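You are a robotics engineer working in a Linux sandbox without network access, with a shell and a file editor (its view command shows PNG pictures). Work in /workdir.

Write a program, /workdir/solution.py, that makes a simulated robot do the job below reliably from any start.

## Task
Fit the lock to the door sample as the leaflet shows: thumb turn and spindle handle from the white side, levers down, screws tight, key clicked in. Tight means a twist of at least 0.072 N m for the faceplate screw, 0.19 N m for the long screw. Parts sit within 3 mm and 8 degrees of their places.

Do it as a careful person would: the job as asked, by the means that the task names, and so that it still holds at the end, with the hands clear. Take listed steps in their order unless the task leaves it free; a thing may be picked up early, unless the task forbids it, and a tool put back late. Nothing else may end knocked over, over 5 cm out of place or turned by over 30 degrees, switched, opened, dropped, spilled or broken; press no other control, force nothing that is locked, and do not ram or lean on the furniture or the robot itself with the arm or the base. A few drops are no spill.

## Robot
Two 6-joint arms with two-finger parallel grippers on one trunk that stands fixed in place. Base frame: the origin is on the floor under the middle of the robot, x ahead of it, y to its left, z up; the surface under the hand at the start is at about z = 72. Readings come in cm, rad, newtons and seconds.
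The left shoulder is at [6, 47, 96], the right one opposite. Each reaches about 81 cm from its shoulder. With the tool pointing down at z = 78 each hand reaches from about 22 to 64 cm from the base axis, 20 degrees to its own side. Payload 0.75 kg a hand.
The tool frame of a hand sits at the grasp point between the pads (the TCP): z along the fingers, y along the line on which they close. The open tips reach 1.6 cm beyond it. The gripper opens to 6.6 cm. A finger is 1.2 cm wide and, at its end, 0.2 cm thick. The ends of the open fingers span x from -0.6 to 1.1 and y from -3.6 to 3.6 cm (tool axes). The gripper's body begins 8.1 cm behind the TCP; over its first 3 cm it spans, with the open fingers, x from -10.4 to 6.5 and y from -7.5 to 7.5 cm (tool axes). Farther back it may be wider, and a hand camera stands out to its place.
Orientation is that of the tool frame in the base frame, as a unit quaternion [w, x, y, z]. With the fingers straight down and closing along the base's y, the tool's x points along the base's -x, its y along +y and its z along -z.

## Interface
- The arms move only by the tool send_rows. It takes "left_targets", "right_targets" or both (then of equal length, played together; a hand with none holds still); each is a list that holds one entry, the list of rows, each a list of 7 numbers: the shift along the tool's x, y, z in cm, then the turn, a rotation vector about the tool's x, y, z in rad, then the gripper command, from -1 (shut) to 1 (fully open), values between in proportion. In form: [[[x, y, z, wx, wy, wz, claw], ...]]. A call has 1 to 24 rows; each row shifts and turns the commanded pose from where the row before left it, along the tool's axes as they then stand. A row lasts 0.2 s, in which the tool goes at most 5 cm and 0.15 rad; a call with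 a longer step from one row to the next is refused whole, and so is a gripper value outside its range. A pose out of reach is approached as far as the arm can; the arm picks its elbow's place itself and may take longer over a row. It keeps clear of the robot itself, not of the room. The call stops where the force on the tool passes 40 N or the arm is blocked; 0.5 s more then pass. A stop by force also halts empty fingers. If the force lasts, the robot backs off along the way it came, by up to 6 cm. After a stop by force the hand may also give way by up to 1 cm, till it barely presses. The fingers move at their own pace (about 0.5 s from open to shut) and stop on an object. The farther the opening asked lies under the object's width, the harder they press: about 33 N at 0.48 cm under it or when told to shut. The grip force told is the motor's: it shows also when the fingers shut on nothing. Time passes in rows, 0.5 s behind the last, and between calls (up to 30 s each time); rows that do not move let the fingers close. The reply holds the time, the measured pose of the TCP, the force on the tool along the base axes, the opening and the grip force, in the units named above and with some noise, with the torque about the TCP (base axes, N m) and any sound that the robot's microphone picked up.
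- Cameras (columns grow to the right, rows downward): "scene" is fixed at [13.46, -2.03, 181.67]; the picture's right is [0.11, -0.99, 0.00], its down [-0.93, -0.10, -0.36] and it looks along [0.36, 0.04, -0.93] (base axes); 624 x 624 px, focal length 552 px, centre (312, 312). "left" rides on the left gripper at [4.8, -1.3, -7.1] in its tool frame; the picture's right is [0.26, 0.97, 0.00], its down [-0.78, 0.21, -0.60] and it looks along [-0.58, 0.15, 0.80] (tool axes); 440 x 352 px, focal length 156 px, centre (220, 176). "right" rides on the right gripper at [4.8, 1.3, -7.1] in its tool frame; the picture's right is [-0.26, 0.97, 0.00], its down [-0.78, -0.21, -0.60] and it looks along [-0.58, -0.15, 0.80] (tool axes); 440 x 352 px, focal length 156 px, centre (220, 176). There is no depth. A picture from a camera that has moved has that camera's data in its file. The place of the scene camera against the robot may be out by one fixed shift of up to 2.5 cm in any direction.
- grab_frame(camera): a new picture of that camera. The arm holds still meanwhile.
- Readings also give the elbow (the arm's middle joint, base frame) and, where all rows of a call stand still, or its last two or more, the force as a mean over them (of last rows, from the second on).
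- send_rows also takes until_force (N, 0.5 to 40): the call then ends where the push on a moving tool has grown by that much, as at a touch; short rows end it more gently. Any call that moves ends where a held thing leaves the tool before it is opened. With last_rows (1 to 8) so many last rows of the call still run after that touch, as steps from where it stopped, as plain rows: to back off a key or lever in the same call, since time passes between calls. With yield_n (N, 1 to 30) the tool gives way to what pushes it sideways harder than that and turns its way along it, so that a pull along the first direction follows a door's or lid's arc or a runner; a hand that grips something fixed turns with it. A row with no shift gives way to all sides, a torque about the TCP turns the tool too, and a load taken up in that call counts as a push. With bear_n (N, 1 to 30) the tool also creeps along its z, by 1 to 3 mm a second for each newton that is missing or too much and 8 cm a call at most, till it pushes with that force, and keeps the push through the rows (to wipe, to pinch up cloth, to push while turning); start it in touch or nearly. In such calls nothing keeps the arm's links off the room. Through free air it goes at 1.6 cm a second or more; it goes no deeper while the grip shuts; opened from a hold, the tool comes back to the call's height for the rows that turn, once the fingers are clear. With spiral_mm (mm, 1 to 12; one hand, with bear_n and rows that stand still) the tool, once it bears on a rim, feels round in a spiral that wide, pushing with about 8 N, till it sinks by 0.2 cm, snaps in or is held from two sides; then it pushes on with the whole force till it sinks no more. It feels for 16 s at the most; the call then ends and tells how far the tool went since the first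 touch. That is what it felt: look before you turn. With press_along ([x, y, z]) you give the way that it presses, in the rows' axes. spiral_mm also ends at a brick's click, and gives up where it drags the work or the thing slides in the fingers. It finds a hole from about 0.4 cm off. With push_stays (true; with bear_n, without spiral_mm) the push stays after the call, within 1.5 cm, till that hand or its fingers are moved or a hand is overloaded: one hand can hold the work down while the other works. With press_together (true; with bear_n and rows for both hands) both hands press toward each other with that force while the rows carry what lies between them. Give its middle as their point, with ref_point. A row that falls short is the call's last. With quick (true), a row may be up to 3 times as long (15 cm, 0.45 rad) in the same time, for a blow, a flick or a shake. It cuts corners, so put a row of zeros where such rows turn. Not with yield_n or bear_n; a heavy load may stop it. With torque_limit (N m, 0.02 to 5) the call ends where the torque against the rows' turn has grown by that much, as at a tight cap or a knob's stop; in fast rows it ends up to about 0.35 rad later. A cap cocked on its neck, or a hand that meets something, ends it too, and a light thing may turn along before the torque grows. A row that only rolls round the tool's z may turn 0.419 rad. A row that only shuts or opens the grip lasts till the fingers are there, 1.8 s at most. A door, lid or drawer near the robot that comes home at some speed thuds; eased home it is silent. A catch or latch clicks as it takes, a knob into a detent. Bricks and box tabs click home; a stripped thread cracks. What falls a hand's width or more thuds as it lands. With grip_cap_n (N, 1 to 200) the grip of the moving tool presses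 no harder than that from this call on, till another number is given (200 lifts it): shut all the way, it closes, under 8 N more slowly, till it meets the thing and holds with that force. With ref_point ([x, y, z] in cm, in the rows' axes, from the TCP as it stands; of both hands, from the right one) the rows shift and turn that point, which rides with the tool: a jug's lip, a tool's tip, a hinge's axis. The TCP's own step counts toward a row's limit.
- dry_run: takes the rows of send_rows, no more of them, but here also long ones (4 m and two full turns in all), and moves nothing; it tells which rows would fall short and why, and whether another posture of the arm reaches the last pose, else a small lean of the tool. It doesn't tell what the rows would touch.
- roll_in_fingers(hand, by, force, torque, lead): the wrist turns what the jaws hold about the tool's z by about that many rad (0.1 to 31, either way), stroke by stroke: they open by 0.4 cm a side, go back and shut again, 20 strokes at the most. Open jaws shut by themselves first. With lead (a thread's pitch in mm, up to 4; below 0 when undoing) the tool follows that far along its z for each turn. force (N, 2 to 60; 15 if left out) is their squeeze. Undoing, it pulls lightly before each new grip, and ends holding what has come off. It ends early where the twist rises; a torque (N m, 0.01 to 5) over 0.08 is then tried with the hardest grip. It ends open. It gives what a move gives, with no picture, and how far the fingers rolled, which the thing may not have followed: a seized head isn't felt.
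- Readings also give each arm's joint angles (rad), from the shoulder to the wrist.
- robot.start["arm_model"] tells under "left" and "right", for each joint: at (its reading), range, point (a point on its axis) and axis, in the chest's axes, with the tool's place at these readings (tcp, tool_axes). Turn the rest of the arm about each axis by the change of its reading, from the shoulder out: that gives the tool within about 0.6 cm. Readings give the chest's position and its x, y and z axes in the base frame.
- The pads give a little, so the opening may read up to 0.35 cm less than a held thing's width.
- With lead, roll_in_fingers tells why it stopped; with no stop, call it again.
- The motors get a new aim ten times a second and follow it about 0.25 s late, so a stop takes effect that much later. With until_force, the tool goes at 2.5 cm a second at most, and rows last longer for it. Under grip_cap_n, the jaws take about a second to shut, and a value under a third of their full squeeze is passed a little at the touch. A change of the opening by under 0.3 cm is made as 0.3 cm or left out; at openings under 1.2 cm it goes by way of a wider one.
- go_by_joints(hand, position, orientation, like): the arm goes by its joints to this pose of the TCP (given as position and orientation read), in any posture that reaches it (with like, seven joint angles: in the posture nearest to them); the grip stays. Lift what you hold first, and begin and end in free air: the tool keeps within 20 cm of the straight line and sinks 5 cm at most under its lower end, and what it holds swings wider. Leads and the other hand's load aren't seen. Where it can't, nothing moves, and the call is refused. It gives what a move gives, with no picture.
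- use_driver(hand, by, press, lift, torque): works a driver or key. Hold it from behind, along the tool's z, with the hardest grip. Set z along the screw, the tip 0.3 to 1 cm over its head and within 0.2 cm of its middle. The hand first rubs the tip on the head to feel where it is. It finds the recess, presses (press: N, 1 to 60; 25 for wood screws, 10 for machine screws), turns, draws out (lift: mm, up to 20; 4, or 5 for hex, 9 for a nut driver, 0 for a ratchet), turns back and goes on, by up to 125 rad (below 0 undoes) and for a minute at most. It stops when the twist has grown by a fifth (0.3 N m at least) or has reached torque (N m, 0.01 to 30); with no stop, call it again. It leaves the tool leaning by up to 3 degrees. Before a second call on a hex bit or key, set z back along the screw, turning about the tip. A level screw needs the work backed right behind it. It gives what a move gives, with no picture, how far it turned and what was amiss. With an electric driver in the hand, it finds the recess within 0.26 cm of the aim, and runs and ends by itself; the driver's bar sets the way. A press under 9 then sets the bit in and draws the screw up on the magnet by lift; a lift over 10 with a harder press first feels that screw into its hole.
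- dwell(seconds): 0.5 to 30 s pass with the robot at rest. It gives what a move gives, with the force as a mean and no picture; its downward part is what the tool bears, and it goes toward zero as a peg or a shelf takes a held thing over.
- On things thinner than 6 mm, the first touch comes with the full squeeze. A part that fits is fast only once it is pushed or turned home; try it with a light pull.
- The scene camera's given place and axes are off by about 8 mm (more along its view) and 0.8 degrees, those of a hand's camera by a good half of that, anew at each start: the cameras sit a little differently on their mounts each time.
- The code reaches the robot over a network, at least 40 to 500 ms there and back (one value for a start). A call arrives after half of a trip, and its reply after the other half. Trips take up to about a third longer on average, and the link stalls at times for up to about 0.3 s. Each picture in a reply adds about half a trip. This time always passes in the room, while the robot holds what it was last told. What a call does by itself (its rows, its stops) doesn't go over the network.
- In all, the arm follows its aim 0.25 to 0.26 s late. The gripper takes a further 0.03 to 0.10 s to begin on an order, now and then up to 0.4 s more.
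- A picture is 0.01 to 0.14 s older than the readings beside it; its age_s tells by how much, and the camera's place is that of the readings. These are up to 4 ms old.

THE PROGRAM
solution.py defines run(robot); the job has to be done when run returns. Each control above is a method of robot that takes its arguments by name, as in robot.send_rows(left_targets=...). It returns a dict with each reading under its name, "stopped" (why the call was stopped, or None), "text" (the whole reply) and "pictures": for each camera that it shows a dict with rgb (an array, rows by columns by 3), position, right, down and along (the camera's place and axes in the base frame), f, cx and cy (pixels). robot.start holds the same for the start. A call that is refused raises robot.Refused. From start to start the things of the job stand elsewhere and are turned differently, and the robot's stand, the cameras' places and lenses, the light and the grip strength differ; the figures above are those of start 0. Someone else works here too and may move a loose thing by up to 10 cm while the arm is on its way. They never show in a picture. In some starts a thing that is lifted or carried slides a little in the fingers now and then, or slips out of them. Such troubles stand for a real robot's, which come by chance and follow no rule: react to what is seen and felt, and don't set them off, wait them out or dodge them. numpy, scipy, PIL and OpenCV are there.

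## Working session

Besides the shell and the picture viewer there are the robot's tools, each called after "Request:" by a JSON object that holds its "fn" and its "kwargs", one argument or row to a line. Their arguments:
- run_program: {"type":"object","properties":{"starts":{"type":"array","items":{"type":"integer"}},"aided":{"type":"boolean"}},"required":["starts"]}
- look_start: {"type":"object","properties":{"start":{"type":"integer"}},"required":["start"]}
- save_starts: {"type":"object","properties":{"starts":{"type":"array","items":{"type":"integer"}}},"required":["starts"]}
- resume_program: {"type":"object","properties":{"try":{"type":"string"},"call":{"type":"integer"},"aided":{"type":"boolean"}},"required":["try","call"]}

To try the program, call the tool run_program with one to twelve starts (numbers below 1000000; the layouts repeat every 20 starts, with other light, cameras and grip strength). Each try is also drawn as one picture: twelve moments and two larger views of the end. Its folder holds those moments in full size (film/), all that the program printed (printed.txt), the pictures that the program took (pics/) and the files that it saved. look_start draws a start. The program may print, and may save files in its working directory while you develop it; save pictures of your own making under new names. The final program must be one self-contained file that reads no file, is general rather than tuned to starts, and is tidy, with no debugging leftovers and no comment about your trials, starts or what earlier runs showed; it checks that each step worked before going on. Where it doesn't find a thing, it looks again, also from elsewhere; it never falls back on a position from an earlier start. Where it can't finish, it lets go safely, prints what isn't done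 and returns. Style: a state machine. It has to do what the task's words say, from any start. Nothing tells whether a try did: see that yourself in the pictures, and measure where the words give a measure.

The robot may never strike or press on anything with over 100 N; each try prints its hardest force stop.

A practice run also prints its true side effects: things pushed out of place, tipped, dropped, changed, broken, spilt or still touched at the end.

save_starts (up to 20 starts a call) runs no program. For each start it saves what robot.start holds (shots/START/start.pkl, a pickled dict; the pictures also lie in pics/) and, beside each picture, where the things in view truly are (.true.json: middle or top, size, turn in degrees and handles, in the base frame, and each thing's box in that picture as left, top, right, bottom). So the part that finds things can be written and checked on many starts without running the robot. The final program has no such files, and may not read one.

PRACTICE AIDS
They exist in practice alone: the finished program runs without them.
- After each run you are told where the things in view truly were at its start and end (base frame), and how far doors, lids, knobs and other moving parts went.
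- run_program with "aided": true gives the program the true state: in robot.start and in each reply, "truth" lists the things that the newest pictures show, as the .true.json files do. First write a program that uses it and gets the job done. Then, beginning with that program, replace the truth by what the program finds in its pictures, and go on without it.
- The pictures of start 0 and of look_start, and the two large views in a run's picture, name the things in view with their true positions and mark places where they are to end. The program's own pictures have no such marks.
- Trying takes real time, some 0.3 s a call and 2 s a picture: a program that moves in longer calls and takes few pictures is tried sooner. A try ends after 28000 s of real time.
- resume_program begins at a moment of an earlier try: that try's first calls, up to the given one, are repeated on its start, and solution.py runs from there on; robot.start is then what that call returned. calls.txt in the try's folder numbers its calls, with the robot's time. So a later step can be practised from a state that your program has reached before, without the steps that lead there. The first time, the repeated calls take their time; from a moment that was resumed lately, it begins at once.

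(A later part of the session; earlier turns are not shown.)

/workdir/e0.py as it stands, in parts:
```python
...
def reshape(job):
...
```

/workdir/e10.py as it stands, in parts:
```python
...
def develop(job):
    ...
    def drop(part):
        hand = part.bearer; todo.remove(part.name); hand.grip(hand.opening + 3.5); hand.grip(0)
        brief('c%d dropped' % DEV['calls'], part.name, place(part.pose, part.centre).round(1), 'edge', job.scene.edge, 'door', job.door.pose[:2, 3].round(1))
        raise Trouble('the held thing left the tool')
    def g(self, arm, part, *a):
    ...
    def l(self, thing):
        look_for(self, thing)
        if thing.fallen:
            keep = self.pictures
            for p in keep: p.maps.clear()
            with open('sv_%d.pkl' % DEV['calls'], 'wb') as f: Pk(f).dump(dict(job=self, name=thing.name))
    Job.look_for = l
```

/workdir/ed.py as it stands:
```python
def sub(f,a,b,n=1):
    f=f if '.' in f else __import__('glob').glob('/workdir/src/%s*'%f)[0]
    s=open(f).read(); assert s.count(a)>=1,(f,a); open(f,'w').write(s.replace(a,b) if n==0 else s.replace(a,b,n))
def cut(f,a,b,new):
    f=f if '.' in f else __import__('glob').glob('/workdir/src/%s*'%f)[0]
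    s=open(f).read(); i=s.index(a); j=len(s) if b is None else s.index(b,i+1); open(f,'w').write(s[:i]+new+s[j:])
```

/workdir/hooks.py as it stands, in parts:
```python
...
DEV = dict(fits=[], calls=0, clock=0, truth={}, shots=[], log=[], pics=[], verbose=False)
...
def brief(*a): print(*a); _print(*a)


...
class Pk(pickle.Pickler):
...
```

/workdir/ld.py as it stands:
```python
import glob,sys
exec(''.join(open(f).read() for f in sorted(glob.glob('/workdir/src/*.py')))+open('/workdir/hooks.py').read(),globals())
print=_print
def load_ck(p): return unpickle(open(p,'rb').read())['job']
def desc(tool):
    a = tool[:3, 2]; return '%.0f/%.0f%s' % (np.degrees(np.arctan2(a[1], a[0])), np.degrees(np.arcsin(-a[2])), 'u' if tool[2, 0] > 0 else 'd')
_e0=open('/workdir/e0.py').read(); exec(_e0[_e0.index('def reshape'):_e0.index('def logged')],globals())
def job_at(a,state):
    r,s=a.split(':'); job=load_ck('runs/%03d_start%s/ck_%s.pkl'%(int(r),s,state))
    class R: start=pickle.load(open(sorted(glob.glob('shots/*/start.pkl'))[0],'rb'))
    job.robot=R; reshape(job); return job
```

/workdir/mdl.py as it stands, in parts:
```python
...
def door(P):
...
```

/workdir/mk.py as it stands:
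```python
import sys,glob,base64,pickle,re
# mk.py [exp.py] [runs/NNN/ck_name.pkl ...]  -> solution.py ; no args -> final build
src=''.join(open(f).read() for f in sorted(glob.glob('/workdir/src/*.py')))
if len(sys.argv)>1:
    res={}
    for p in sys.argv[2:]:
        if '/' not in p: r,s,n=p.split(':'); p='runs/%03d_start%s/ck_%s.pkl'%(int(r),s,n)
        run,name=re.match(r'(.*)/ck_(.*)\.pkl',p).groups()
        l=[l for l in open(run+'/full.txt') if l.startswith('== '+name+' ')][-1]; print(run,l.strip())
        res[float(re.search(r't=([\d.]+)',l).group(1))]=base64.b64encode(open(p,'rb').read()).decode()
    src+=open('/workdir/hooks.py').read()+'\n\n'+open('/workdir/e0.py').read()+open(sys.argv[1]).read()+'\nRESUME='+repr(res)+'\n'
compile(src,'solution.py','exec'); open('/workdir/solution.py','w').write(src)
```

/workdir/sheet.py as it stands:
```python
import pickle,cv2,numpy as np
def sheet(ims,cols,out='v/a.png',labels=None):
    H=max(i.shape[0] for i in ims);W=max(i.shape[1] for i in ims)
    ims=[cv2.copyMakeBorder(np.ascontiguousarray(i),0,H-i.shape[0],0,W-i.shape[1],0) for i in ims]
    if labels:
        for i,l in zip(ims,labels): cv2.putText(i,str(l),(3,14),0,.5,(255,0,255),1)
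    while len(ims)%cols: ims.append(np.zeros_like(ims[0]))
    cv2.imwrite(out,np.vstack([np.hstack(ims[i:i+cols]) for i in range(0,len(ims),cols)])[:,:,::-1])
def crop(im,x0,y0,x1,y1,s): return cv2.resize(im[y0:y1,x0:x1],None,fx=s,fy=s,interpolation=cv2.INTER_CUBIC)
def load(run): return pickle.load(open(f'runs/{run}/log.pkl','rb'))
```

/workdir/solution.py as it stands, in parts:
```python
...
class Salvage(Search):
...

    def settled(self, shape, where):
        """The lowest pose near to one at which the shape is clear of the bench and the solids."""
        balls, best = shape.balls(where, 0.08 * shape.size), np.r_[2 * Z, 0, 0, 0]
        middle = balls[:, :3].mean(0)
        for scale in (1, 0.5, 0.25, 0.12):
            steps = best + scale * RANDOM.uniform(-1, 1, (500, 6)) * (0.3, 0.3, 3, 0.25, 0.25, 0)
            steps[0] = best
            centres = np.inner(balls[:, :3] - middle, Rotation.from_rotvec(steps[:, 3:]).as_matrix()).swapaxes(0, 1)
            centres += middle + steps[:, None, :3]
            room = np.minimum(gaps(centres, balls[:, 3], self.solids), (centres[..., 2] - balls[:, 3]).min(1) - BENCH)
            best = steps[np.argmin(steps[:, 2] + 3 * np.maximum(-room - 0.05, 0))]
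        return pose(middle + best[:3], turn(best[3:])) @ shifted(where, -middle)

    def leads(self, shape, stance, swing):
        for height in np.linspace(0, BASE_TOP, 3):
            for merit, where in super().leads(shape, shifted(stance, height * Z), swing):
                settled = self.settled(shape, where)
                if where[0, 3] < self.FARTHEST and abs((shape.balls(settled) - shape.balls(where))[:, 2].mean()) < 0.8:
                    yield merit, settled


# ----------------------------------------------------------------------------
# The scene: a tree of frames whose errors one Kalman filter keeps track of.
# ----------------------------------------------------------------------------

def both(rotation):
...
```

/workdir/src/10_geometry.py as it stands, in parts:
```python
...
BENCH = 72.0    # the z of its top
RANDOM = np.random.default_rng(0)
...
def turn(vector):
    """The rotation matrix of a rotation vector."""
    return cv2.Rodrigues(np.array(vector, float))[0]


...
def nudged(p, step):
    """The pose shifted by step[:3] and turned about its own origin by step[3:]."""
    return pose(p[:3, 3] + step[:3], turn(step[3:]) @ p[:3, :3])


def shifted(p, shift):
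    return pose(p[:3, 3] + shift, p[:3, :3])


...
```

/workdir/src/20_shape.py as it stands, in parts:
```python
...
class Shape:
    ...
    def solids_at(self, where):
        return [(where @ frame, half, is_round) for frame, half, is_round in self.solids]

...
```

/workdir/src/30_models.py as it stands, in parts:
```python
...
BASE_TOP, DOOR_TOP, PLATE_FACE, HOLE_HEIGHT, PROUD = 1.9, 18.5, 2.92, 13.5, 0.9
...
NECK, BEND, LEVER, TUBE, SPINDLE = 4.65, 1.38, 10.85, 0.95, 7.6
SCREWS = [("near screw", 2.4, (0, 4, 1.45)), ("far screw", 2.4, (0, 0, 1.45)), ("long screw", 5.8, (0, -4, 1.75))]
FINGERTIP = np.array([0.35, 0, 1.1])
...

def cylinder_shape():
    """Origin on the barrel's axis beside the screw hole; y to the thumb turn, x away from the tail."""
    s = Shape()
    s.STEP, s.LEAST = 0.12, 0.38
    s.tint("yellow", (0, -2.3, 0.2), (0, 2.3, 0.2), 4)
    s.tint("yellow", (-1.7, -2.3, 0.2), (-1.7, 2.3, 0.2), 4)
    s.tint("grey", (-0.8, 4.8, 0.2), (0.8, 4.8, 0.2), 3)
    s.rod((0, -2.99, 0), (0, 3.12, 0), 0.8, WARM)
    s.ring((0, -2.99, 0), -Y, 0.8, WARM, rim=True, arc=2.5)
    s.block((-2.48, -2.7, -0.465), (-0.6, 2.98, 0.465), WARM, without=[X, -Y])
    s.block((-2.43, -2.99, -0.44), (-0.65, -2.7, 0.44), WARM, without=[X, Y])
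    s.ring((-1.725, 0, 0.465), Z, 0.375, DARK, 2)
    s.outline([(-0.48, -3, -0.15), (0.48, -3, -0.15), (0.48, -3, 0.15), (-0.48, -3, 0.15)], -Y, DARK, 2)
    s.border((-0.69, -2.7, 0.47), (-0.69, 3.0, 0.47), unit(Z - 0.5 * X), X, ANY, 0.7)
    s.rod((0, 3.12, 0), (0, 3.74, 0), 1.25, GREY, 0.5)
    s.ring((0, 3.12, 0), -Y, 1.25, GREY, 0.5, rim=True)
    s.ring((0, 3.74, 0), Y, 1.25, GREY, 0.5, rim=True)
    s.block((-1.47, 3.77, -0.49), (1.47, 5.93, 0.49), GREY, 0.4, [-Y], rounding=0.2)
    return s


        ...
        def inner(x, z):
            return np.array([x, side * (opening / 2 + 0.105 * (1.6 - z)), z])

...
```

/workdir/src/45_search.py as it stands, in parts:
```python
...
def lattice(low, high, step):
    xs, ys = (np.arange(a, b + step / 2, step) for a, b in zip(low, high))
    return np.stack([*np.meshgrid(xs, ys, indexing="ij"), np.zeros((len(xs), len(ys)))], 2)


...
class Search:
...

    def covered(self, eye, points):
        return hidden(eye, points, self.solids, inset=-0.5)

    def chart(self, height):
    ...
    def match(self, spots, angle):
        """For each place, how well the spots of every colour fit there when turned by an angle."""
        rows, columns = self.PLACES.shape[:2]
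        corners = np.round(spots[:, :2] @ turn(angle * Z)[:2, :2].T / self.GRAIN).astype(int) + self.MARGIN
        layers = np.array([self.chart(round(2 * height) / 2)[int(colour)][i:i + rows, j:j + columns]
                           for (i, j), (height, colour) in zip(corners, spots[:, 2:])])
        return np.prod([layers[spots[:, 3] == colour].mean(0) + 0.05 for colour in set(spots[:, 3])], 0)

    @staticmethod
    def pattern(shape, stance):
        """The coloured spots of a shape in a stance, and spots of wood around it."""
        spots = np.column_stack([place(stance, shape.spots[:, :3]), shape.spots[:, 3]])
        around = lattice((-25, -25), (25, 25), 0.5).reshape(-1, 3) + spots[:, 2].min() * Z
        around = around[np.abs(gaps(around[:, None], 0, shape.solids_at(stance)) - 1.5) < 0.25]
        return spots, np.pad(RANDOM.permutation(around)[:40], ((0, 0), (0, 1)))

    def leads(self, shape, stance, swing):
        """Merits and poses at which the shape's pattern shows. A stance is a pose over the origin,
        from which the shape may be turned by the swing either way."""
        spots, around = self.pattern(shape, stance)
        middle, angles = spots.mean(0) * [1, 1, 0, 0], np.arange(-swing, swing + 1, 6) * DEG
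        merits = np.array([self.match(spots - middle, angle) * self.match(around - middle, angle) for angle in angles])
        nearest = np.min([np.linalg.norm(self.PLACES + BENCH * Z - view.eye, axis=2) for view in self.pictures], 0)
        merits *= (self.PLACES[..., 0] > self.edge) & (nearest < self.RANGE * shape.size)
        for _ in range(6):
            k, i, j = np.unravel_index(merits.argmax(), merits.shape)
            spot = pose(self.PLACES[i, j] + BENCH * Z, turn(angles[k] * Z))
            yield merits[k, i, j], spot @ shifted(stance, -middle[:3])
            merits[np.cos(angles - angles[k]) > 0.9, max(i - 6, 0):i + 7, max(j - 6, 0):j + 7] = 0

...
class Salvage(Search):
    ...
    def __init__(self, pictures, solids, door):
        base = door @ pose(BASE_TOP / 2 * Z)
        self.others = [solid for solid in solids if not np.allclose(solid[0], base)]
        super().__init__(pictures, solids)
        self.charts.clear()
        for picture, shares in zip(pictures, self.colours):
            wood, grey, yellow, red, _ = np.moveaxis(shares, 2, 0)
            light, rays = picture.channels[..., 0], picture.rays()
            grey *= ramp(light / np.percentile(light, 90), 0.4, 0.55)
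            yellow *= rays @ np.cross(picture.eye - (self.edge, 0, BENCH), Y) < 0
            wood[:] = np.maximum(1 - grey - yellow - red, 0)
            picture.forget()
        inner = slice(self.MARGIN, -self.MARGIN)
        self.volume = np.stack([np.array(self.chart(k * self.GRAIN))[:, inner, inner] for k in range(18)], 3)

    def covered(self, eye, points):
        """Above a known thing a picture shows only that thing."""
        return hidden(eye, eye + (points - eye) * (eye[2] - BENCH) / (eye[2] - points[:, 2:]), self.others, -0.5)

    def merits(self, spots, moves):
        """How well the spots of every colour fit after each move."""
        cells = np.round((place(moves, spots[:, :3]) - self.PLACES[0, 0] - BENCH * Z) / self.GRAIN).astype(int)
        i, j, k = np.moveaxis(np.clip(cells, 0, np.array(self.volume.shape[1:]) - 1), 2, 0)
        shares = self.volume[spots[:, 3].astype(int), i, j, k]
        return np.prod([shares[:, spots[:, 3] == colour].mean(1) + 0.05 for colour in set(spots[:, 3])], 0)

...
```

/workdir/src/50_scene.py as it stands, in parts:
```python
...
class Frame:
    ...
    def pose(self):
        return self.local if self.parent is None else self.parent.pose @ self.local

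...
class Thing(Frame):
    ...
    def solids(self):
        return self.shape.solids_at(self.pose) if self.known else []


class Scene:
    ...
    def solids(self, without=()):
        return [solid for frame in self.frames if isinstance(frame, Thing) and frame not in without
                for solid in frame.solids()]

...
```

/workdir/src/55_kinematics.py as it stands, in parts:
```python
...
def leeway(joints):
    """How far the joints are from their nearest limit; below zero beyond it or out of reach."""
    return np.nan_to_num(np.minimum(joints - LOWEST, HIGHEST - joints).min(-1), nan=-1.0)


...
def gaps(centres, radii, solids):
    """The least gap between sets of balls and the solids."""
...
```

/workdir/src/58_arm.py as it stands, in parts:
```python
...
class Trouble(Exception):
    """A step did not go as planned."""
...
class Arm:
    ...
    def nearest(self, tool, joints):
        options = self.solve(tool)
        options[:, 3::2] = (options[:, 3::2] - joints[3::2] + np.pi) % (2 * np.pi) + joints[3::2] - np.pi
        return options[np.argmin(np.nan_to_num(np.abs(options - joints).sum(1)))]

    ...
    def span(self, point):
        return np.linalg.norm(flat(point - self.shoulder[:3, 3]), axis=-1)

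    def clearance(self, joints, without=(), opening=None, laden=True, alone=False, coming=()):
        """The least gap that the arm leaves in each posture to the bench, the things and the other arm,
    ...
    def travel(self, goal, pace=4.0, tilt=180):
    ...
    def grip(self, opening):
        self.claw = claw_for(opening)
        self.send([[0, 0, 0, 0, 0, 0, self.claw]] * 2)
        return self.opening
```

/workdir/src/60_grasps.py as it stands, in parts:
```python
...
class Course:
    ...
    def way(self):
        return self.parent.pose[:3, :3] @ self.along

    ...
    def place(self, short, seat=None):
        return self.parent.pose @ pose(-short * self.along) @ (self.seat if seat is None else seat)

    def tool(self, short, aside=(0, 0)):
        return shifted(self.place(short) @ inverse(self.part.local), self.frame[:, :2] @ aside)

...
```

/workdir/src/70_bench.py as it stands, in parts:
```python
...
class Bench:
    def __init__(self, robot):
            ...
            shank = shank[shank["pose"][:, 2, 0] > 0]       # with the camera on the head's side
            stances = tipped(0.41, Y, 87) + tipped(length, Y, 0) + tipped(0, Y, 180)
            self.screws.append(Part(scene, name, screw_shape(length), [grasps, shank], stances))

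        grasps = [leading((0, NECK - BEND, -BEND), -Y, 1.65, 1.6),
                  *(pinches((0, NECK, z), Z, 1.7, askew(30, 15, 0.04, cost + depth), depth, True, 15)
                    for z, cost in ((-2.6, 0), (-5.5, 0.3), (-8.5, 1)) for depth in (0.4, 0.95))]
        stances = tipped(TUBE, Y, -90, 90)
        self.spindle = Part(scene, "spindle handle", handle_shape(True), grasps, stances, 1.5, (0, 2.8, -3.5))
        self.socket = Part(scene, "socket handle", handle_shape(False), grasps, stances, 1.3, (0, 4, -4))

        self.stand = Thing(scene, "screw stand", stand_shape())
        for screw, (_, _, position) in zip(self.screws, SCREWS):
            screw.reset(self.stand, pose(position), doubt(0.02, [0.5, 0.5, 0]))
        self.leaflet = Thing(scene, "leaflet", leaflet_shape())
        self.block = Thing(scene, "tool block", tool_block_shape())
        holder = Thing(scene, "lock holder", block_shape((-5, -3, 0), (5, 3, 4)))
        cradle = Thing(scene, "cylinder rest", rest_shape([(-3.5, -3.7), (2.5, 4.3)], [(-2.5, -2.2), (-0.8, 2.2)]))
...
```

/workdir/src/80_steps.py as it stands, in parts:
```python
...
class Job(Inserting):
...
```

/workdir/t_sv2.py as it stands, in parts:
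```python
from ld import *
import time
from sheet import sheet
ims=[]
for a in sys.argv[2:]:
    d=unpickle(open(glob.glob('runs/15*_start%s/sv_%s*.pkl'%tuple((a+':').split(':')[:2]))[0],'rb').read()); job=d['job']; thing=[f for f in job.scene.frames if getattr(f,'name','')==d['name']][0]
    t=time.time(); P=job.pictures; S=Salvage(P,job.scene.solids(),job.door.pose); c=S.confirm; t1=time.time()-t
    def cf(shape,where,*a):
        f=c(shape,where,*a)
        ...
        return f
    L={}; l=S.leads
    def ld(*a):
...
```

View /workdir/v/a.png

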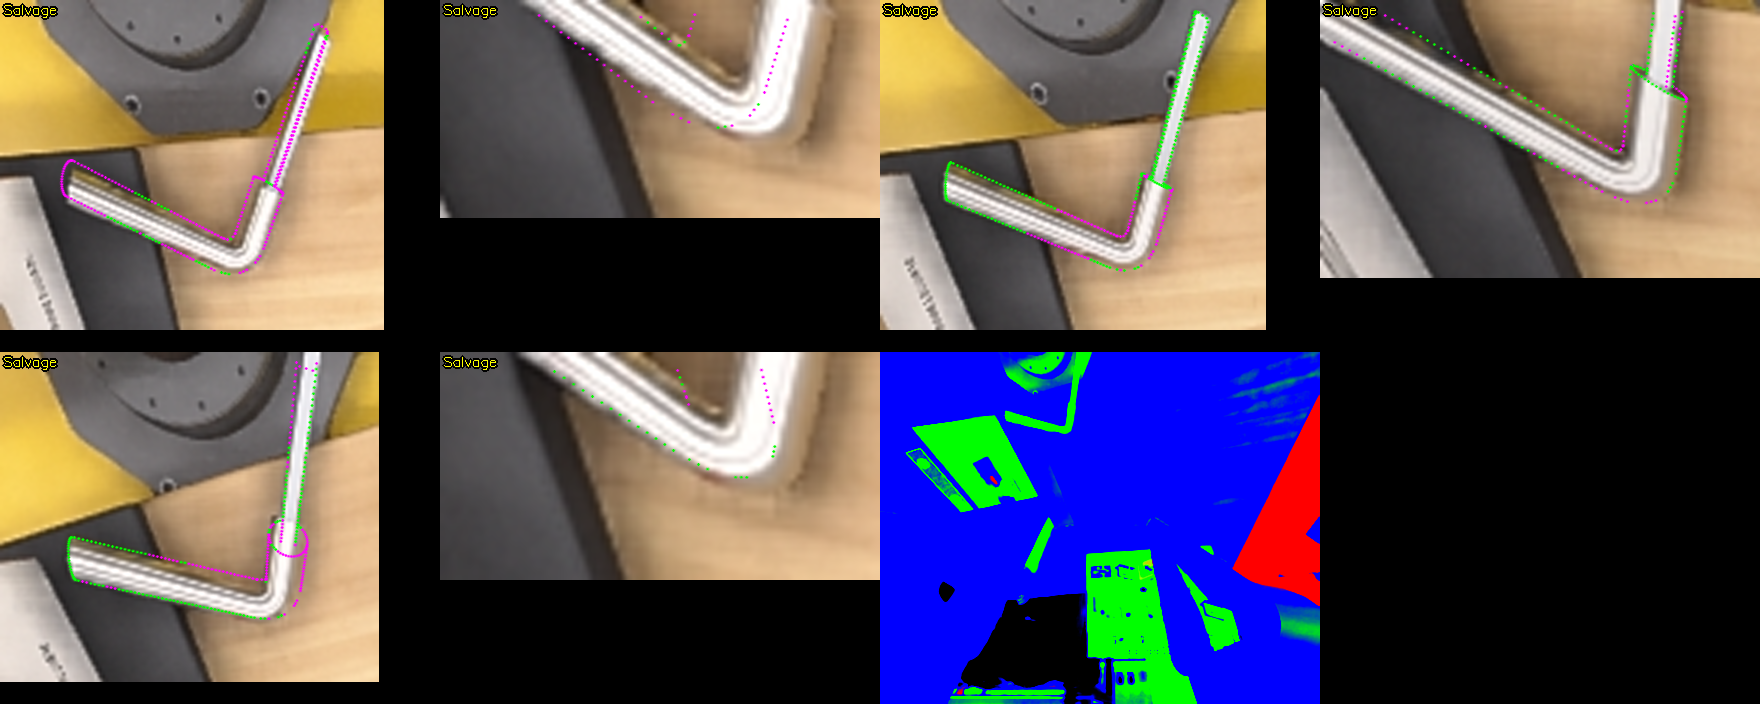

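```bash
cd /workdir && cat > /tmp/p6.py <<'EOF'
from ed import *
cut('45','    @staticmethod\n    def pattern','        middle, angles =','''    def leads(self, shape, stance, swing):
        """Merits and poses at which the shape's colours show, with wood around them. A stance is a pose
        over the origin, from which the shape may be turned by the swing either way."""
        spots = np.column_stack([place(stance, shape.spots[:, :3]), shape.spots[:, 3]])
        around = lattice((-25, -25), (25, 25), self.GRAIN).reshape(-1, 3) + spots[:, 2].min() * Z
        around = around[np.abs(gaps(around[:, None], 0, shape.solids_at(stance)) - 1.5) < 0.25]
        around = np.pad(RANDOM.permutation(around)[:40], ((0, 0), (0, 1)))
''')
cut('45','        inner = slice(','\n    def covered(self, eye, points):\n        """Above','')
cut('45','    def merits(self',None,'''    def settled(self, shape, where):
        """The lowest pose near to one at which the shape is clear of the bench and the solids."""
        balls, best = shape.balls(where, 0.08 * shape.size), np.r_[2 * Z, 0, 0, 0]
        middle, radii = balls[:, :3].mean(0), balls[:, 3] - 0.05
        for scale in (1, 0.5, 0.25, 0.12):
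            steps = best + scale * RANDOM.uniform(-1, 1, (500, 6)) * (0.3, 0.3, 3, 0.25, 0.25, 0)
            steps[0] = best
            centres = np.inner(balls[:, :3] - middle, Rotation.from_rotvec(steps[:, 3:]).as_matrix()).swapaxes(0, 1)
            centres += middle + steps[:, None, :3]
            rooms = gaps(centres, radii, self.solids), 3 * (centres[..., 2] - radii - BENCH).min(1)
            best = steps[np.argmin(steps[:, 2] - 3 * np.minimum(rooms, 0).sum(0))]
        return pose(middle + best[:3], turn(best[3:])) @ shifted(where, -middle)

    def leads(self, shape, stance, swing):
        """Poses that lie flat on the bench, which is likeliest, or that rest on something."""
        for height in np.linspace(0, BASE_TOP, 3):
            for merit, where in super().leads(shape, shifted(stance, height * Z), swing):
                if where[0, 3] > self.FARTHEST:
                    continue
                balls, settled = shape.balls(where), self.settled(shape, where)
                if height == 0 and gaps(balls[:, :3], 0, self.solids) > -0.3:
                    yield 1.2 * merit, where
                if abs((shape.balls(settled) - balls)[:, 2].mean()) < 0.8:
                    yield merit, settled
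''')
EOF
PYTHONPATH=. python3 /tmp/p6.py; python3 t_sv2.py b 602 605 606:329 604 607 600 > /tmp/o1 & python3 t_sv.py > /tmp/o2;  wait; cat /tmp/o1; grep -v lead /tmp/o2
```

```text
602 0.4s 25.2s (array([45.97, 15.41, 73.55]), array([0.99, 0.16, 0.07]), array([46.36, 20.42, 73.05])) [0.64 0.63 0.53 0.52 0.52 0.52]
605 0.6s 31.0s (array([ 48.09, -37.81,  72.93]), array([-1.  ,  0.01,  0.03]), array([ 44.72, -34.05,  72.8 ])) [0.72 0.63 0.6  0.53 0.51 0.49]
606:329 0.7s 28.3s None [0.56 0.56 0.55 0.53 0.51 0.5 ]
604 0.4s 10.8s (array([ 60.84, -12.17,  73.34]), array([-0.99,  0.12,  0.04]), array([59.94, -7.21, 73.02])) [0.39 0.35 0.33 0.32 0.31 0.31]
607 0.5s 10.5s (array([30.41, -7.87, 73.77]), array([ 1.  ,  0.01, -0.01]), array([35.37, -8.81, 73.8 ])) [0.38 0.32 0.32 0.32 0.31 0.31]
600 0.4s 5.7s (array([ 43.26, -23.95,  72.79]), array([-1.  , -0.03,  0.01]), array([ 46.31, -27.98,  72.76])) [0.95 0.79 0.76 0.63 0.62 0.59]
[39.26 -0.14 71.95]
edge 25.0
Salvage 22.0s (array([27.4 , 16.2 , 73.07]), array([ 0.97,  0.07, -0.21])) [0.57 0.54 0.51 0.5  0.42 0.42]
[39.27 -0.16 71.95]
edge 25.0
Salvage 28.7s (array([27.6 , 16.37, 72.96]), array([ 0.97,  0.06, -0.22])) [0.55 0.55 0.54 0.48 0.46 0.44]
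[39.27 -0.13 71.94]
edge 25.0
Salvage 26.3s (array([27.38, 16.28, 73.22]), array([ 0.98,  0.08, -0.18])) [0.53 0.53 0.44 0.43 0.43 0.42]
```

```bash
cd /workdir && cat > /tmp/p7.py <<'EOF'
from ed import *
cut('45','                balls, settled = shape.balls(where), self',None,'''                for odds, option in [(1, self.settled(shape, where))] + [(1.2, where)] * int(height == 0):
                    centres = shape.balls(option)[:, :3]
                    rise = (centres[:, 2] - shape.balls(where)[:, 2]).mean()
                    if abs(rise) < 0.8 and gaps(centres, 0, self.solids) > -0.3:
                        yield odds * merit, option
''')
EOF
PYTHONPATH=. python3 /tmp/p7.py; python3 t_sv2.py b 602 604 607 > /tmp/o1 & python3 t_sv2.py a 605 601 > /tmp/o2;  wait; cat /tmp/o1 /tmp/o2
cat > e11.py <<'EOF'
ATTEMPTS = 5
PLANS = [('near screw', 'cylinder', 'HIGH key'), ('long screw', 'spindle handle', 'key'), ('driver', 'HIGH socket handle'), ('lock', 'cylinder', 'HIGH spindle handle'),
         ('far screw', 'socket handle', 'key'), ('lock', 'HIGH socket handle'), ('driver', 'HIGH spindle handle')]
def develop(job):
    r = np.random.default_rng(int(abs(job.left.lens['rgb']).sum()) % 100000)
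    number = re.findall(r'start(\d+)', os.getcwd())
    todo = list(job.__dict__.setdefault('todo', PLANS[(int(number[-1]) if number else r.integers(99)) % len(PLANS)])); job.todo = todo; brief('drops', todo)
    pick = Job.pick
    def g(self, part, arm, merits, lift):
        pick(self, part, arm, merits, lift)
        if part.name not in todo or not lift: return
        todo.remove(part.name); hand = part.bearer; b = part.shape.balls(part.pose); down = (72 - (b[:, 2] - b[:, 3]).min()) * Z
        for d in np.linspace(4, 14, 300):
            s = d * turn(Z * r.uniform(0, 6.3)) @ X
            if gaps(b[:, :3] + s + down, b[:, 3], self.scene.solids([part])) < 2.5 or b[:, 0].mean() + s[0] < 45 or abs(b[:, 1].mean() + s[1]) > abs(b[:, 1].mean()) + 2: continue
            q = hand.nearest(nudged(hand.tool.pose, np.r_[s, 0, 0, 0]), hand.joints)
            if leeway(q) > .05 and hand.clearance(q) > 1 and hand.span(b[:, :3].mean(0) + s) < hand.span(b[:, :3].mean(0)) + 1:
                if 'screw' in part.name or r.random() < .6: hand.travel(q, pace=3)
                break
        hand.grip(hand.opening + 2.5); hand.grip(0); brief('c%d dropped' % DEV['calls'], part.name, part.pose[:3, 3].round(1))
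        raise Trouble('the held thing left the tool')
    Job.pick = g
    take = Job.take
    def drop(part):
        hand = part.bearer; todo.remove('HIGH ' + part.name); hand.grip(hand.opening + 3.5); hand.grip(0)
        brief('c%d dropped' % DEV['calls'], part.name, place(part.pose, part.centre).round(1), 'edge', job.scene.edge, 'door', job.door.pose[:2, 3].round(1))
        raise Trouble('the held thing left the tool')
    def t(self, arm, part, *a):
        if 'HIGH ' + part.name in todo and part.bearer is not None: drop(part)
        return take(self, arm, part, *a)
    Job.take = t
    note = Job.note
    def n(self, thing, where, *a):
        if thing.fallen: brief(' found', place(where, thing.centre).round(1))
        return note(self, thing, where, *a)
    Job.note = n
    look_for = Job.look_for
    def l(self, thing):
        look_for(self, thing)
        if thing.fallen:
            with open('sv_%d.pkl' % DEV['calls'], 'wb') as f: Pk(f).dump(dict(job=self, name=thing.name))
    Job.look_for = l
EOF
python3 mk.py e11.py && rm -f runs/150_start606/sv_[3567]*
```

```text
602 0.5s 29.6s (array([45.97, 15.41, 73.55]), array([0.99, 0.16, 0.07]), array([46.36, 20.42, 73.05])) [0.64 0.63 0.53 0.52 0.52 0.52]
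604 0.5s 28.2s None [0.34 0.31 0.3  0.3  0.29 0.29]
607 0.6s 13.6s None [0.36 0.35 0.33 0.32 0.31 0.31]
605 0.5s 27.9s (array([ 48.02, -37.81,  72.93]), array([-1.  ,  0.02,  0.01]), array([ 44.63, -34.07,  72.87])) [0.72 0.62 0.6  0.51 0.51 0.49]
601 0.7s 29.8s (array([34.53, 27.99, 72.95]), array([1.  , 0.02, 0.01]), array([31.08, 24.3 , 72.9 ])) [0.84 0.78 0.7  0.65 0.65 0.61]
```

Request:
{"fn": "run_program", "kwargs": {
  "starts": [608,609,610,611,612,613,614]
}}

```text
start 608: the program ran to its end; ended at 2024 s after 1090 calls; force stops 1, the hardest at 40 N; side effects: none; picture: runs/151_start608/film.png
truly, at the start (base frame, cm): mortise lock middle [60.7, 16.6, 77.5], turned -74.0 degrees; lock cylinder middle [67.3, 31.0, 74.5], turned -149.0 degrees; spindle handle middle [46.4, 33.2, 72.9], turned -20.0 degrees; socket handle middle [49.7, -28.2, 72.9], turned 20.0 degrees; door key middle [55.2, -18.8, 74.4], turned -80.0 degrees; faceplate screw middle [54.6, -37.5, 76.8], turned -103.0 degrees; faceplate screw middle [53.7, -41.4, 76.8], turned -103.0 degrees; long screw middle [52.8, -45.3, 75.4], turned -103.0 degrees; door sample middle [57.0, -5.0, 81.2], turned -90.0 degrees; key rest middle [55.3, -18.9, 73.0], turned -80.0 degrees; lock holder middle [60.7, 16.6, 74.0], turned -74.0 degrees
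truly, at the end (base frame, cm): mortise lock middle [55.4, -4.7, 87.7], turned -89.0 degrees; lock cylinder middle [51.3, -3.1, 85.4], turned -91.0 degrees; spindle handle middle [58.8, -2.7, 80.5], turned -82.0 degrees; socket handle middle [59.0, -10.3, 80.5], turned 178.0 degrees; door key middle [51.9, -8.1, 85.5], turned -167.0 degrees; faceplate screw middle [45.2, -4.9, 89.7], turned 127.0 degrees; faceplate screw middle [65.4, -4.5, 89.7], turned -167.0 degrees; long screw middle [50.2, -4.8, 88.0], turned -92.0 degrees; screw stand middle [53.7, -41.5, 74.2], turned -102.0 degrees; electric cross screwdriver middle [70.0, -37.6, 87.9], turned -98.0 degrees; way bar (green end pushed in: it drives in; red: o middle [69.6, -37.5, 82.8], slid to 0.5 (shut -0.5, open 0.5)
truly, parts that move: way bar (green end pushed in: it drives in; red: o slides from -5 (shut) to 5 (open) mm: 5 at the start, 5 to 5 on the way, 5 at the end; electric cross screwdriver shaft turns from 0 (shut) to 360 (open) degrees: -0 at the start, -6849.3 to -0 on the way, -6849.2 at the end
drops ['driver', 'HIGH spindle handle']
c249 dropped driver [ 70.7 -37.1  81.5]
c249 Could not tighten the far faceplate screw: the held thing left the tool
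c260 Could not tighten the far faceplate screw: stopped in row 5 (right hand): the held thing left the tool; the commanded pose is now 
c381 Could not tighten the far faceplate screw: the driver is nowhere to be seen
 found [ 69.8 -36.3  88.5]
c733 dropped spindle handle [ 43.5   1.5 102.9] edge 30.0 door [48.6 -3.7]
c733 Could not put the spindle handle in from the white side: the held thing left the tool
 found [45.7 10.9 73.7]
c1090 The lock is fitted.

start 609: the program ran to its end; ended at 1756 s after 950 calls; force stops 0; side effects: none; picture: runs/151_start609/film.png
truly, at the start (base frame, cm): mortise lock middle [53.4, 19.5, 77.5], turned -100.0 degrees; lock cylinder middle [57.4, 38.4, 74.5], turned -123.0 degrees; spindle handle middle [40.6, 34.6, 72.9], turned -32.0 degrees; socket handle middle [44.9, -19.2, 72.9], turned 33.0 degrees; door key middle [59.3, -14.9, 74.4], turned -119.0 degrees; faceplate screw middle [48.2, -33.7, 76.8], turned -104.0 degrees; faceplate screw middle [47.3, -37.6, 76.8], turned -104.0 degrees; long screw middle [46.3, -41.5, 75.4], turned -104.0 degrees; door sample middle [52.0, 0.0, 81.2], turned -90.0 degrees; screw stand middle [47.3, -37.6, 74.2], turned -104.0 degrees; key rest middle [59.2, -15.0, 73.0], turned -119.0 degrees; electric cross screwdriver middle [65.7, -34.1, 87.9], turned -88.0 degrees; lock holder middle [53.4, 19.5, 74.0], turned -100.0 degrees; way bar (green end pushed in: it drives in; red: o middle [65.2, -34.1, 82.8], slid to 0.5 (shut -0.5, open 0.5)
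truly, at the end (base frame, cm): mortise lock middle [50.1, -0.1, 87.7], turned -90.0 degrees; lock cylinder middle [46.1, 1.6, 85.4], turned -92.0 degrees; spindle handle middle [53.5, 1.8, 80.5], turned -97.0 degrees; socket handle middle [53.5, -5.9, 80.5], turned 147.0 degrees; door key middle [46.5, -3.3, 85.5], turned -169.0 degrees; faceplate screw middle [39.9, -0.1, 89.7], turned 137.0 degrees; faceplate screw middle [60.1, -0.2, 89.7], turned 142.0 degrees; long screw middle [44.9, -0.1, 88.0], turned 171.0 degrees; screw stand middle [46.3, -37.5, 74.2], turned -95.0 degrees; electric cross screwdriver middle [65.9, -34.0, 87.9], turned -96.0 degrees; cylinder rest middle [58.3, 37.8, 73.0], turned -56.0 degrees; lock holder middle [53.4, 19.4, 74.0], turned -100.0 degrees
truly, parts that move: way bar (green end pushed in: it drives in; red: o slides from -5 (shut) to 5 (open) mm: 5 at the start, 5 to 5 on the way, 5 at the end; electric cross screwdriver shaft turns from 0 (shut) to 360 (open) degrees: -0 at the start, -7064.8 to -0 on the way, -7064.8 at the end
drops ['near screw', 'cylinder', 'HIGH key']
c172 dropped near screw [ 45.6 -28.5  80.3]
c172 Could not set the near faceplate screw: the held thing left the tool
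 found [ 45.5 -28.6  74.2]
c404 dropped cylinder [58.4 37.6 77.8]
c404 Could not put the cylinder in from the white side: the held thing left the tool
 found [58.3 38.  74.5]
c717 Could not snap the socket handle on: stopped in row 6 (right hand): the held thing left the tool; the commanded pose is now the me
 found [ 44.1 -20.5  72.5]
c950 The lock is fitted.

start 610: the program ran to its end; ended at 1502 s after 626 calls; force stops 0; side effects: none; picture: runs/151_start610/film.png
truly, at the start (base frame, cm): mortise lock middle [62.8, 24.8, 77.5], turned -68.0 degrees; lock cylinder middle [61.4, 44.5, 74.5], turned -145.0 degrees; spindle handle middle [48.2, 42.7, 72.9], turned 23.0 degrees; socket handle middle [39.9, -11.5, 72.9], turned 16.0 degrees; door key middle [53.3, -18.4, 74.4], turned -99.0 degrees; faceplate screw middle [41.5, -28.9, 76.8], turned -51.0 degrees; faceplate screw middle [44.0, -32.1, 76.8], turned -51.0 degrees; long screw middle [46.5, -35.2, 75.4], turned -51.0 degrees; electric cross screwdriver middle [56.2, -29.6, 87.9], turned -74.0 degrees; way bar (green end pushed in: it drives in; red: o middle [55.8, -29.8, 82.8], slid to 0.5 (shut -0.5, open 0.5); screw stand middle [44.0, -32.1, 74.2], turned -51.0 degrees; key rest middle [53.2, -18.6, 73.0], turned -99.0 degrees; door sample middle [57.0, 5.0, 81.2], turned -90.0 degrees; tool block middle [56.3, -29.6, 75.5], turned -74.0 degrees; lock holder middle [62.8, 24.8, 74.0], turned -68.0 degrees
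truly, at the end (base frame, cm): mortise lock middle [55.0, 5.1, 87.7], turned -89.0 degrees; lock cylinder middle [51.0, 6.5, 85.4], turned -91.0 degrees; spindle handle middle [48.2, 42.7, 72.9], turned 23.0 degrees; socket handle middle [39.9, -11.5, 72.9], turned 16.0 degrees; door key middle [53.3, -18.4, 74.4], turned -99.0 degrees; faceplate screw middle [44.9, 5.0, 89.7], turned -111.0 degrees; faceplate screw middle [65.1, 5.2, 89.7], turned -79.0 degrees; long screw middle [44.7, -33.1, 76.8], turned -131.0 degrees; screw stand middle [44.1, -32.0, 74.2], turned -52.0 degrees; tool block middle [56.3, -29.6, 75.5], turned -74.0 degrees; key rest middle [53.2, -18.6, 73.0], turned -99.0 degrees
truly, parts that move: way bar (green end pushed in: it drives in; red: o slides from -5 (shut) to 5 (open) mm: 5 at the start, 5 to 5 on the way, 5 at the end; electric cross screwdriver shaft turns from 0 (shut) to 360 (open) degrees: -0 at the start, -4653.8 to -0 on the way, -4653.8 at the end
drops ['long screw', 'spindle handle', 'key']
c417 dropped long screw [ 46.1 -35.7  83.7]
c417 Could not set the long screw: the held thing left the tool
c464 Could not set the long screw: the long screw is nowhere to be seen
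c506 Could not set the long screw: the long screw is nowhere to be seen
 found [ 28.1 -40.4  79.1]
c555 Could not set the long screw: the long screw has moved
c579 Could not set the long screw: the long screw is not where it was
c626 Not done: set the long screw; tighten the long screw; put the driver back for good; make room for the spindle handle; put the spin

start 611: the program ran to its end; ended at 1516 s after 858 calls; force stops 0; side effects: none; picture: runs/151_start611/film.png
truly, at the start (base frame, cm): mortise lock middle [42.3, 16.6, 77.5], turned -102.0 degrees; lock cylinder middle [54.2, 43.0, 74.5], turned -178.0 degrees; spindle handle middle [41.7, 34.7, 72.9], turned 2.0 degrees; socket handle middle [47.4, -21.6, 72.9], turned 7.0 degrees; door key middle [67.6, -18.3, 74.4], turned -93.0 degrees; faceplate screw middle [46.7, -34.6, 76.8], turned -95.0 degrees; faceplate screw middle [46.3, -38.6, 76.8], turned -95.0 degrees; long screw middle [46.0, -42.6, 75.4], turned -95.0 degrees; door sample middle [52.0, 0.0, 81.2], turned -90.0 degrees; lock holder middle [42.3, 16.6, 74.0], turned -102.0 degrees; screw stand middle [46.3, -38.6, 74.2], turned -95.0 degrees; electric cross screwdriver middle [67.1, -33.2, 87.9], turned -109.0 degrees; way bar (green end pushed in: it drives in; red: o middle [66.7, -33.1, 82.8], slid to 0.5 (shut -0.5, open 0.5)
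truly, at the end (base frame, cm): mortise lock middle [50.7, -1.4, 87.7], turned -91.0 degrees; lock cylinder middle [46.8, 0.3, 85.4], turned -93.0 degrees; spindle handle middle [54.2, 0.5, 80.5], turned -100.0 degrees; socket handle middle [54.1, -7.2, 80.6], turned -14.0 degrees; door key middle [47.1, -4.6, 85.5], turned -166.0 degrees; faceplate screw middle [40.5, -1.3, 89.7], turned 156.0 degrees; faceplate screw middle [60.7, -1.5, 89.7], turned 114.0 degrees; long screw middle [45.5, -1.3, 88.0], turned 156.0 degrees; screw stand middle [46.3, -38.6, 74.2], turned -96.0 degrees; electric cross screwdriver middle [67.1, -33.2, 87.9], turned -109.0 degrees; cylinder rest middle [54.2, 42.0, 73.0], turned -111.0 degrees; way bar (green end pushed in: it drives in; red: o middle [66.7, -33.1, 82.8], slid to 0.5 (shut -0.5, open 0.5); lock holder middle [42.3, 16.6, 74.0], turned -101.0 degrees
truly, parts that move: way bar (green end pushed in: it drives in; red: o slides from -5 (shut) to 5 (open) mm: 5 at the start, 5 to 5 on the way, 5 at the end; electric cross screwdriver shaft turns from 0 (shut) to 360 (open) degrees: -0 at the start, -6868.8 to -0 on the way, -6868.8 at the end
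drops ['driver', 'HIGH socket handle']
c228 dropped driver [ 61.8 -29.6  79.7]
c228 Could not tighten the far faceplate screw: the held thing left the tool
c602 dropped socket handle [40.4  6.7 95.4] edge 25.5 door [48.5 -4. ]
c602 Could not snap the socket handle on: the held thing left the tool
 found [27.6  6.  72.6]
c858 The lock is fitted.

start 612: the program ran to its end; ended at 2615 s after 1325 calls; force stops 0; side effects: none; picture: runs/151_start612/film.png
truly, at the start (base frame, cm): mortise lock middle [39.9, 17.8, 77.5], turned -106.0 degrees; lock cylinder middle [56.3, 26.3, 74.5], turned -143.0 degrees; spindle handle middle [37.3, 38.8, 72.9], turned -8.0 degrees; socket handle middle [41.2, -18.1, 72.9], turned -10.0 degrees; door key middle [54.8, -20.4, 74.4], turned -53.0 degrees; faceplate screw middle [48.7, -28.5, 76.8], turned -111.0 degrees; faceplate screw middle [47.3, -32.2, 76.8], turned -111.0 degrees; long screw middle [45.9, -36.0, 75.4], turned -111.0 degrees; lock holder middle [39.9, 17.8, 74.0], turned -106.0 degrees; screw stand middle [47.3, -32.2, 74.2], turned -111.0 degrees; door sample middle [52.0, 0.0, 81.2], turned -90.0 degrees; key rest middle [54.9, -20.5, 73.0], turned -53.0 degrees; electric cross screwdriver middle [66.4, -36.1, 87.9], turned -69.0 degrees; cylinder rest middle [56.9, 25.5, 73.0], turned -76.0 degrees; way bar (green end pushed in: it drives in; red: o middle [65.9, -36.3, 82.8], slid to 0.5 (shut -0.5, open 0.5); tool block middle [66.5, -36.1, 75.5], turned -69.0 degrees
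truly, at the end (base frame, cm): mortise lock middle [50.2, -0.3, 87.7], turned -90.0 degrees; lock cylinder middle [46.2, 1.4, 85.4], turned -92.0 degrees; spindle handle middle [53.6, 1.7, 80.5], turned -88.0 degrees; socket handle middle [53.7, -5.9, 80.5], turned 2.0 degrees; door key middle [46.7, -3.5, 85.5], turned -169.0 degrees; faceplate screw middle [40.0, -0.3, 89.7], turned 147.0 degrees; faceplate screw middle [60.2, -0.1, 89.7], turned -130.0 degrees; long screw middle [45.0, -0.3, 88.0], turned 172.0 degrees; screw stand middle [47.3, -32.3, 74.2], turned -110.0 degrees; electric cross screwdriver middle [66.5, -36.2, 87.9], turned -62.0 degrees; lock holder middle [40.8, 17.6, 74.0], turned -101.0 degrees; cylinder rest middle [56.8, 25.4, 73.0], turned -74.0 degrees; key rest middle [54.9, -20.5, 73.0], turned -53.0 degrees
truly, parts that move: way bar (green end pushed in: it drives in; red: o slides from -5 (shut) to 5 (open) mm: 5 at the start, 5 to 5 on the way, 5 at the end; electric cross screwdriver shaft turns from 0 (shut) to 360 (open) degrees: -0 at the start, -6854.6 to -0 on the way, -6854.6 at the end
drops ['lock', 'cylinder', 'HIGH spindle handle']
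c111 dropped lock [39.8 17.7 86.2]
c111 Could not put the lock into its mortise: the held thing left the tool
c225 Could not put the lock into its mortise: the lock is nowhere to be seen
c336 Could not put the lock into its mortise: the lock is nowhere to be seen
c450 Could not put the lock into its mortise: the lock is nowhere to be seen
 found [40.3 15.9 77.1]
c743 dropped cylinder [57.1 24.6 77.2]
c743 Could not put the cylinder in from the white side: the held thing left the tool
 found [56.7 24.4 74.4]
c973 dropped spindle handle [ 39.5   2.3 100.2] edge 25.0 door [46.  -1.1]
c973 Could not put the spindle handle in from the white side: the held thing left the tool
 found [35.6 19.7 72.8]
c1325 The lock is fitted.

start 613: the program ran to its end; ended at 822 s after 406 calls; force stops 0; side effects: none; picture: runs/151_start613/film.png
truly, at the start (base frame, cm): mortise lock middle [55.0, 16.9, 77.5], turned -77.0 degrees; lock cylinder middle [58.9, 38.3, 74.5], turned 167.0 degrees; spindle handle middle [39.2, 31.4, 72.9], turned -8.0 degrees; socket handle middle [52.8, -22.2, 72.9], turned -16.0 degrees; door key middle [70.2, -19.8, 74.4], turned -86.0 degrees; faceplate screw middle [48.0, -34.1, 76.8], turned -104.0 degrees; faceplate screw middle [47.0, -38.0, 76.8], turned -104.0 degrees; long screw middle [46.1, -41.9, 75.4], turned -104.0 degrees; door sample middle [57.0, -5.0, 81.2], turned -90.0 degrees; screw stand middle [47.0, -38.0, 74.2], turned -104.0 degrees; electric cross screwdriver middle [64.8, -35.8, 87.9], turned -71.0 degrees; way bar (green end pushed in: it drives in; red: o middle [64.4, -36.0, 82.8], slid to 0.5 (shut -0.5, open 0.5); lock holder middle [55.0, 16.9, 74.0], turned -77.0 degrees; electric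 cross screwdriver shaft middle [64.9, -35.8, 77.5], turned to -0.0 degrees (shut 0.0, open 360.0); tool block middle [64.9, -35.8, 75.5], turned -71.0 degrees; key rest middle [70.2, -20.0, 73.0], turned -86.0 degrees
truly, at the end (base frame, cm): mortise lock middle [55.0, -5.0, 87.7], turned -90.0 degrees; lock cylinder middle [58.9, 38.3, 74.5], turned 167.0 degrees; spindle handle middle [39.2, 31.4, 72.9], turned -8.0 degrees; socket handle middle [52.8, -22.2, 72.9], turned -16.0 degrees; door key middle [70.2, -19.8, 74.4], turned -86.0 degrees; faceplate screw middle [44.9, -4.9, 90.2], turned -50.0 degrees; faceplate screw middle [47.2, -38.1, 76.8], turned -104.0 degrees; long screw middle [46.1, -41.9, 75.4], turned -104.0 degrees; screw stand middle [47.0, -38.0, 74.2], turned -104.0 degrees; electric cross screwdriver middle [64.8, -35.8, 87.9], turned -71.0 degrees; way bar (green end pushed in: it drives in; red: o middle [64.4, -36.0, 82.8], slid to 0.5 (shut -0.5, open 0.5); cylinder rest middle [58.6, 37.2, 73.0], turned -126.0 degrees; electric cross screwdriver shaft middle [64.9, -35.8, 77.5], turned to -0.0 degrees (shut 0.0, open 360.0); tool block middle [64.9, -35.8, 75.5], turned -71.0 degrees
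truly, parts that move: way bar (green end pushed in: it drives in; red: o slides from -5 (shut) to 5 (open) mm: 5 at the start, 5 to 5 on the way, 5 at the end; electric cross screwdriver shaft turns from 0 (shut) to 360 (open) degrees: -0 at the start, -0 to -0 on the way, -0 at the end
drops ['far screw', 'socket handle', 'key']
c205 dropped far screw [ 47.1 -38.1  80. ]
c205 Could not set the far faceplate screw: the held thing left the tool
 found [ 29.3 -42.2  75.6]
c236 Could not set the far faceplate screw: the far screw is not where it was
c281 Could not set the far faceplate screw: the far screw is nowhere to be seen
c316 Could not set the far faceplate screw: the far screw is nowhere to be seen
c352 Could not set the far faceplate screw: the far screw is nowhere to be seen
c406 Not done: set the far faceplate screw; tighten the far faceplate screw; tighten the near faceplate screw; put the driver back; put

start 614: the program ran to its end; ended at 1824 s after 949 calls; force stops 0; side effects: none; picture: runs/151_start614/film.png
truly, at the start (base frame, cm): mortise lock middle [55.6, 22.2, 77.5], turned -115.0 degrees; lock cylinder middle [61.2, 42.2, 74.5], turned -165.0 degrees; spindle handle middle [46.6, 36.2, 72.9], turned 0.0 degrees; socket handle middle [48.8, -11.3, 72.9], turned -32.0 degrees; door key middle [66.3, -13.1, 74.4], turned -54.0 degrees; faceplate screw middle [39.8, -28.0, 76.8], turned -63.0 degrees; faceplate screw middle [41.6, -31.6, 76.8], turned -63.0 degrees; long screw middle [43.4, -35.2, 75.4], turned -63.0 degrees; electric cross screwdriver middle [57.0, -30.8, 87.9], turned -126.0 degrees; screw stand middle [41.6, -31.6, 74.2], turned -63.0 degrees; way bar (green end pushed in: it drives in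; red: o middle [56.6, -30.6, 82.8], slid to 0.5 (shut -0.5, open 0.5); door sample middle [57.0, 5.0, 81.2], turned -90.0 degrees; tool block middle [57.1, -30.9, 75.5], turned -126.0 degrees; key rest middle [66.4, -13.2, 73.0], turned -54.0 degrees
truly, at the end (base frame, cm): mortise lock middle [55.0, 5.5, 87.7], turned -90.0 degrees; lock cylinder middle [51.0, 7.2, 85.4], turned -91.0 degrees; spindle handle middle [58.5, 7.4, 80.5], turned -90.0 degrees; socket handle middle [58.3, -0.2, 80.6], turned -19.0 degrees; door key middle [51.5, 2.3, 85.5], turned -165.0 degrees; faceplate screw middle [44.9, 5.4, 89.7], turned -111.0 degrees; faceplate screw middle [65.1, 5.6, 89.7], turned 91.0 degrees; long screw middle [49.8, 5.5, 88.0], turned 14.0 degrees; electric cross screwdriver middle [57.2, -31.2, 87.9], turned -130.0 degrees; screw stand middle [41.6, -31.7, 74.2], turned -64.0 degrees; tool block middle [57.1, -30.8, 75.5], turned -126.0 degrees; lock holder middle [55.4, 22.2, 74.0], turned -116.0 degrees; cylinder rest middle [61.4, 41.2, 73.0], turned -98.0 degrees
truly, parts that move: way bar (green end pushed in: it drives in; red: o slides from -5 (shut) to 5 (open) mm: 5 at the start, 5 to 5 on the way, 5 at the end; electric cross screwdriver shaft turns from 0 (shut) to 360 (open) degrees: -0 at the start, -6922.5 to -0 on the way, -6922.4 at the end
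drops ['lock', 'HIGH socket handle']
c122 dropped lock [56.1 21.8 87.2]
c122 Could not put the lock into its mortise: the held thing left the tool
 found [53.2 23.2 77.6]
c622 Could not put the spindle handle in from the white side: the right arm finds no free way
c683 dropped socket handle [42.7  7.8 97.9] edge 30.0 door [43.4  6.8]
c683 Could not snap the socket handle on: the held thing left the tool
 found [36.7 22.1 72.3]
c949 The lock is fitted.
```

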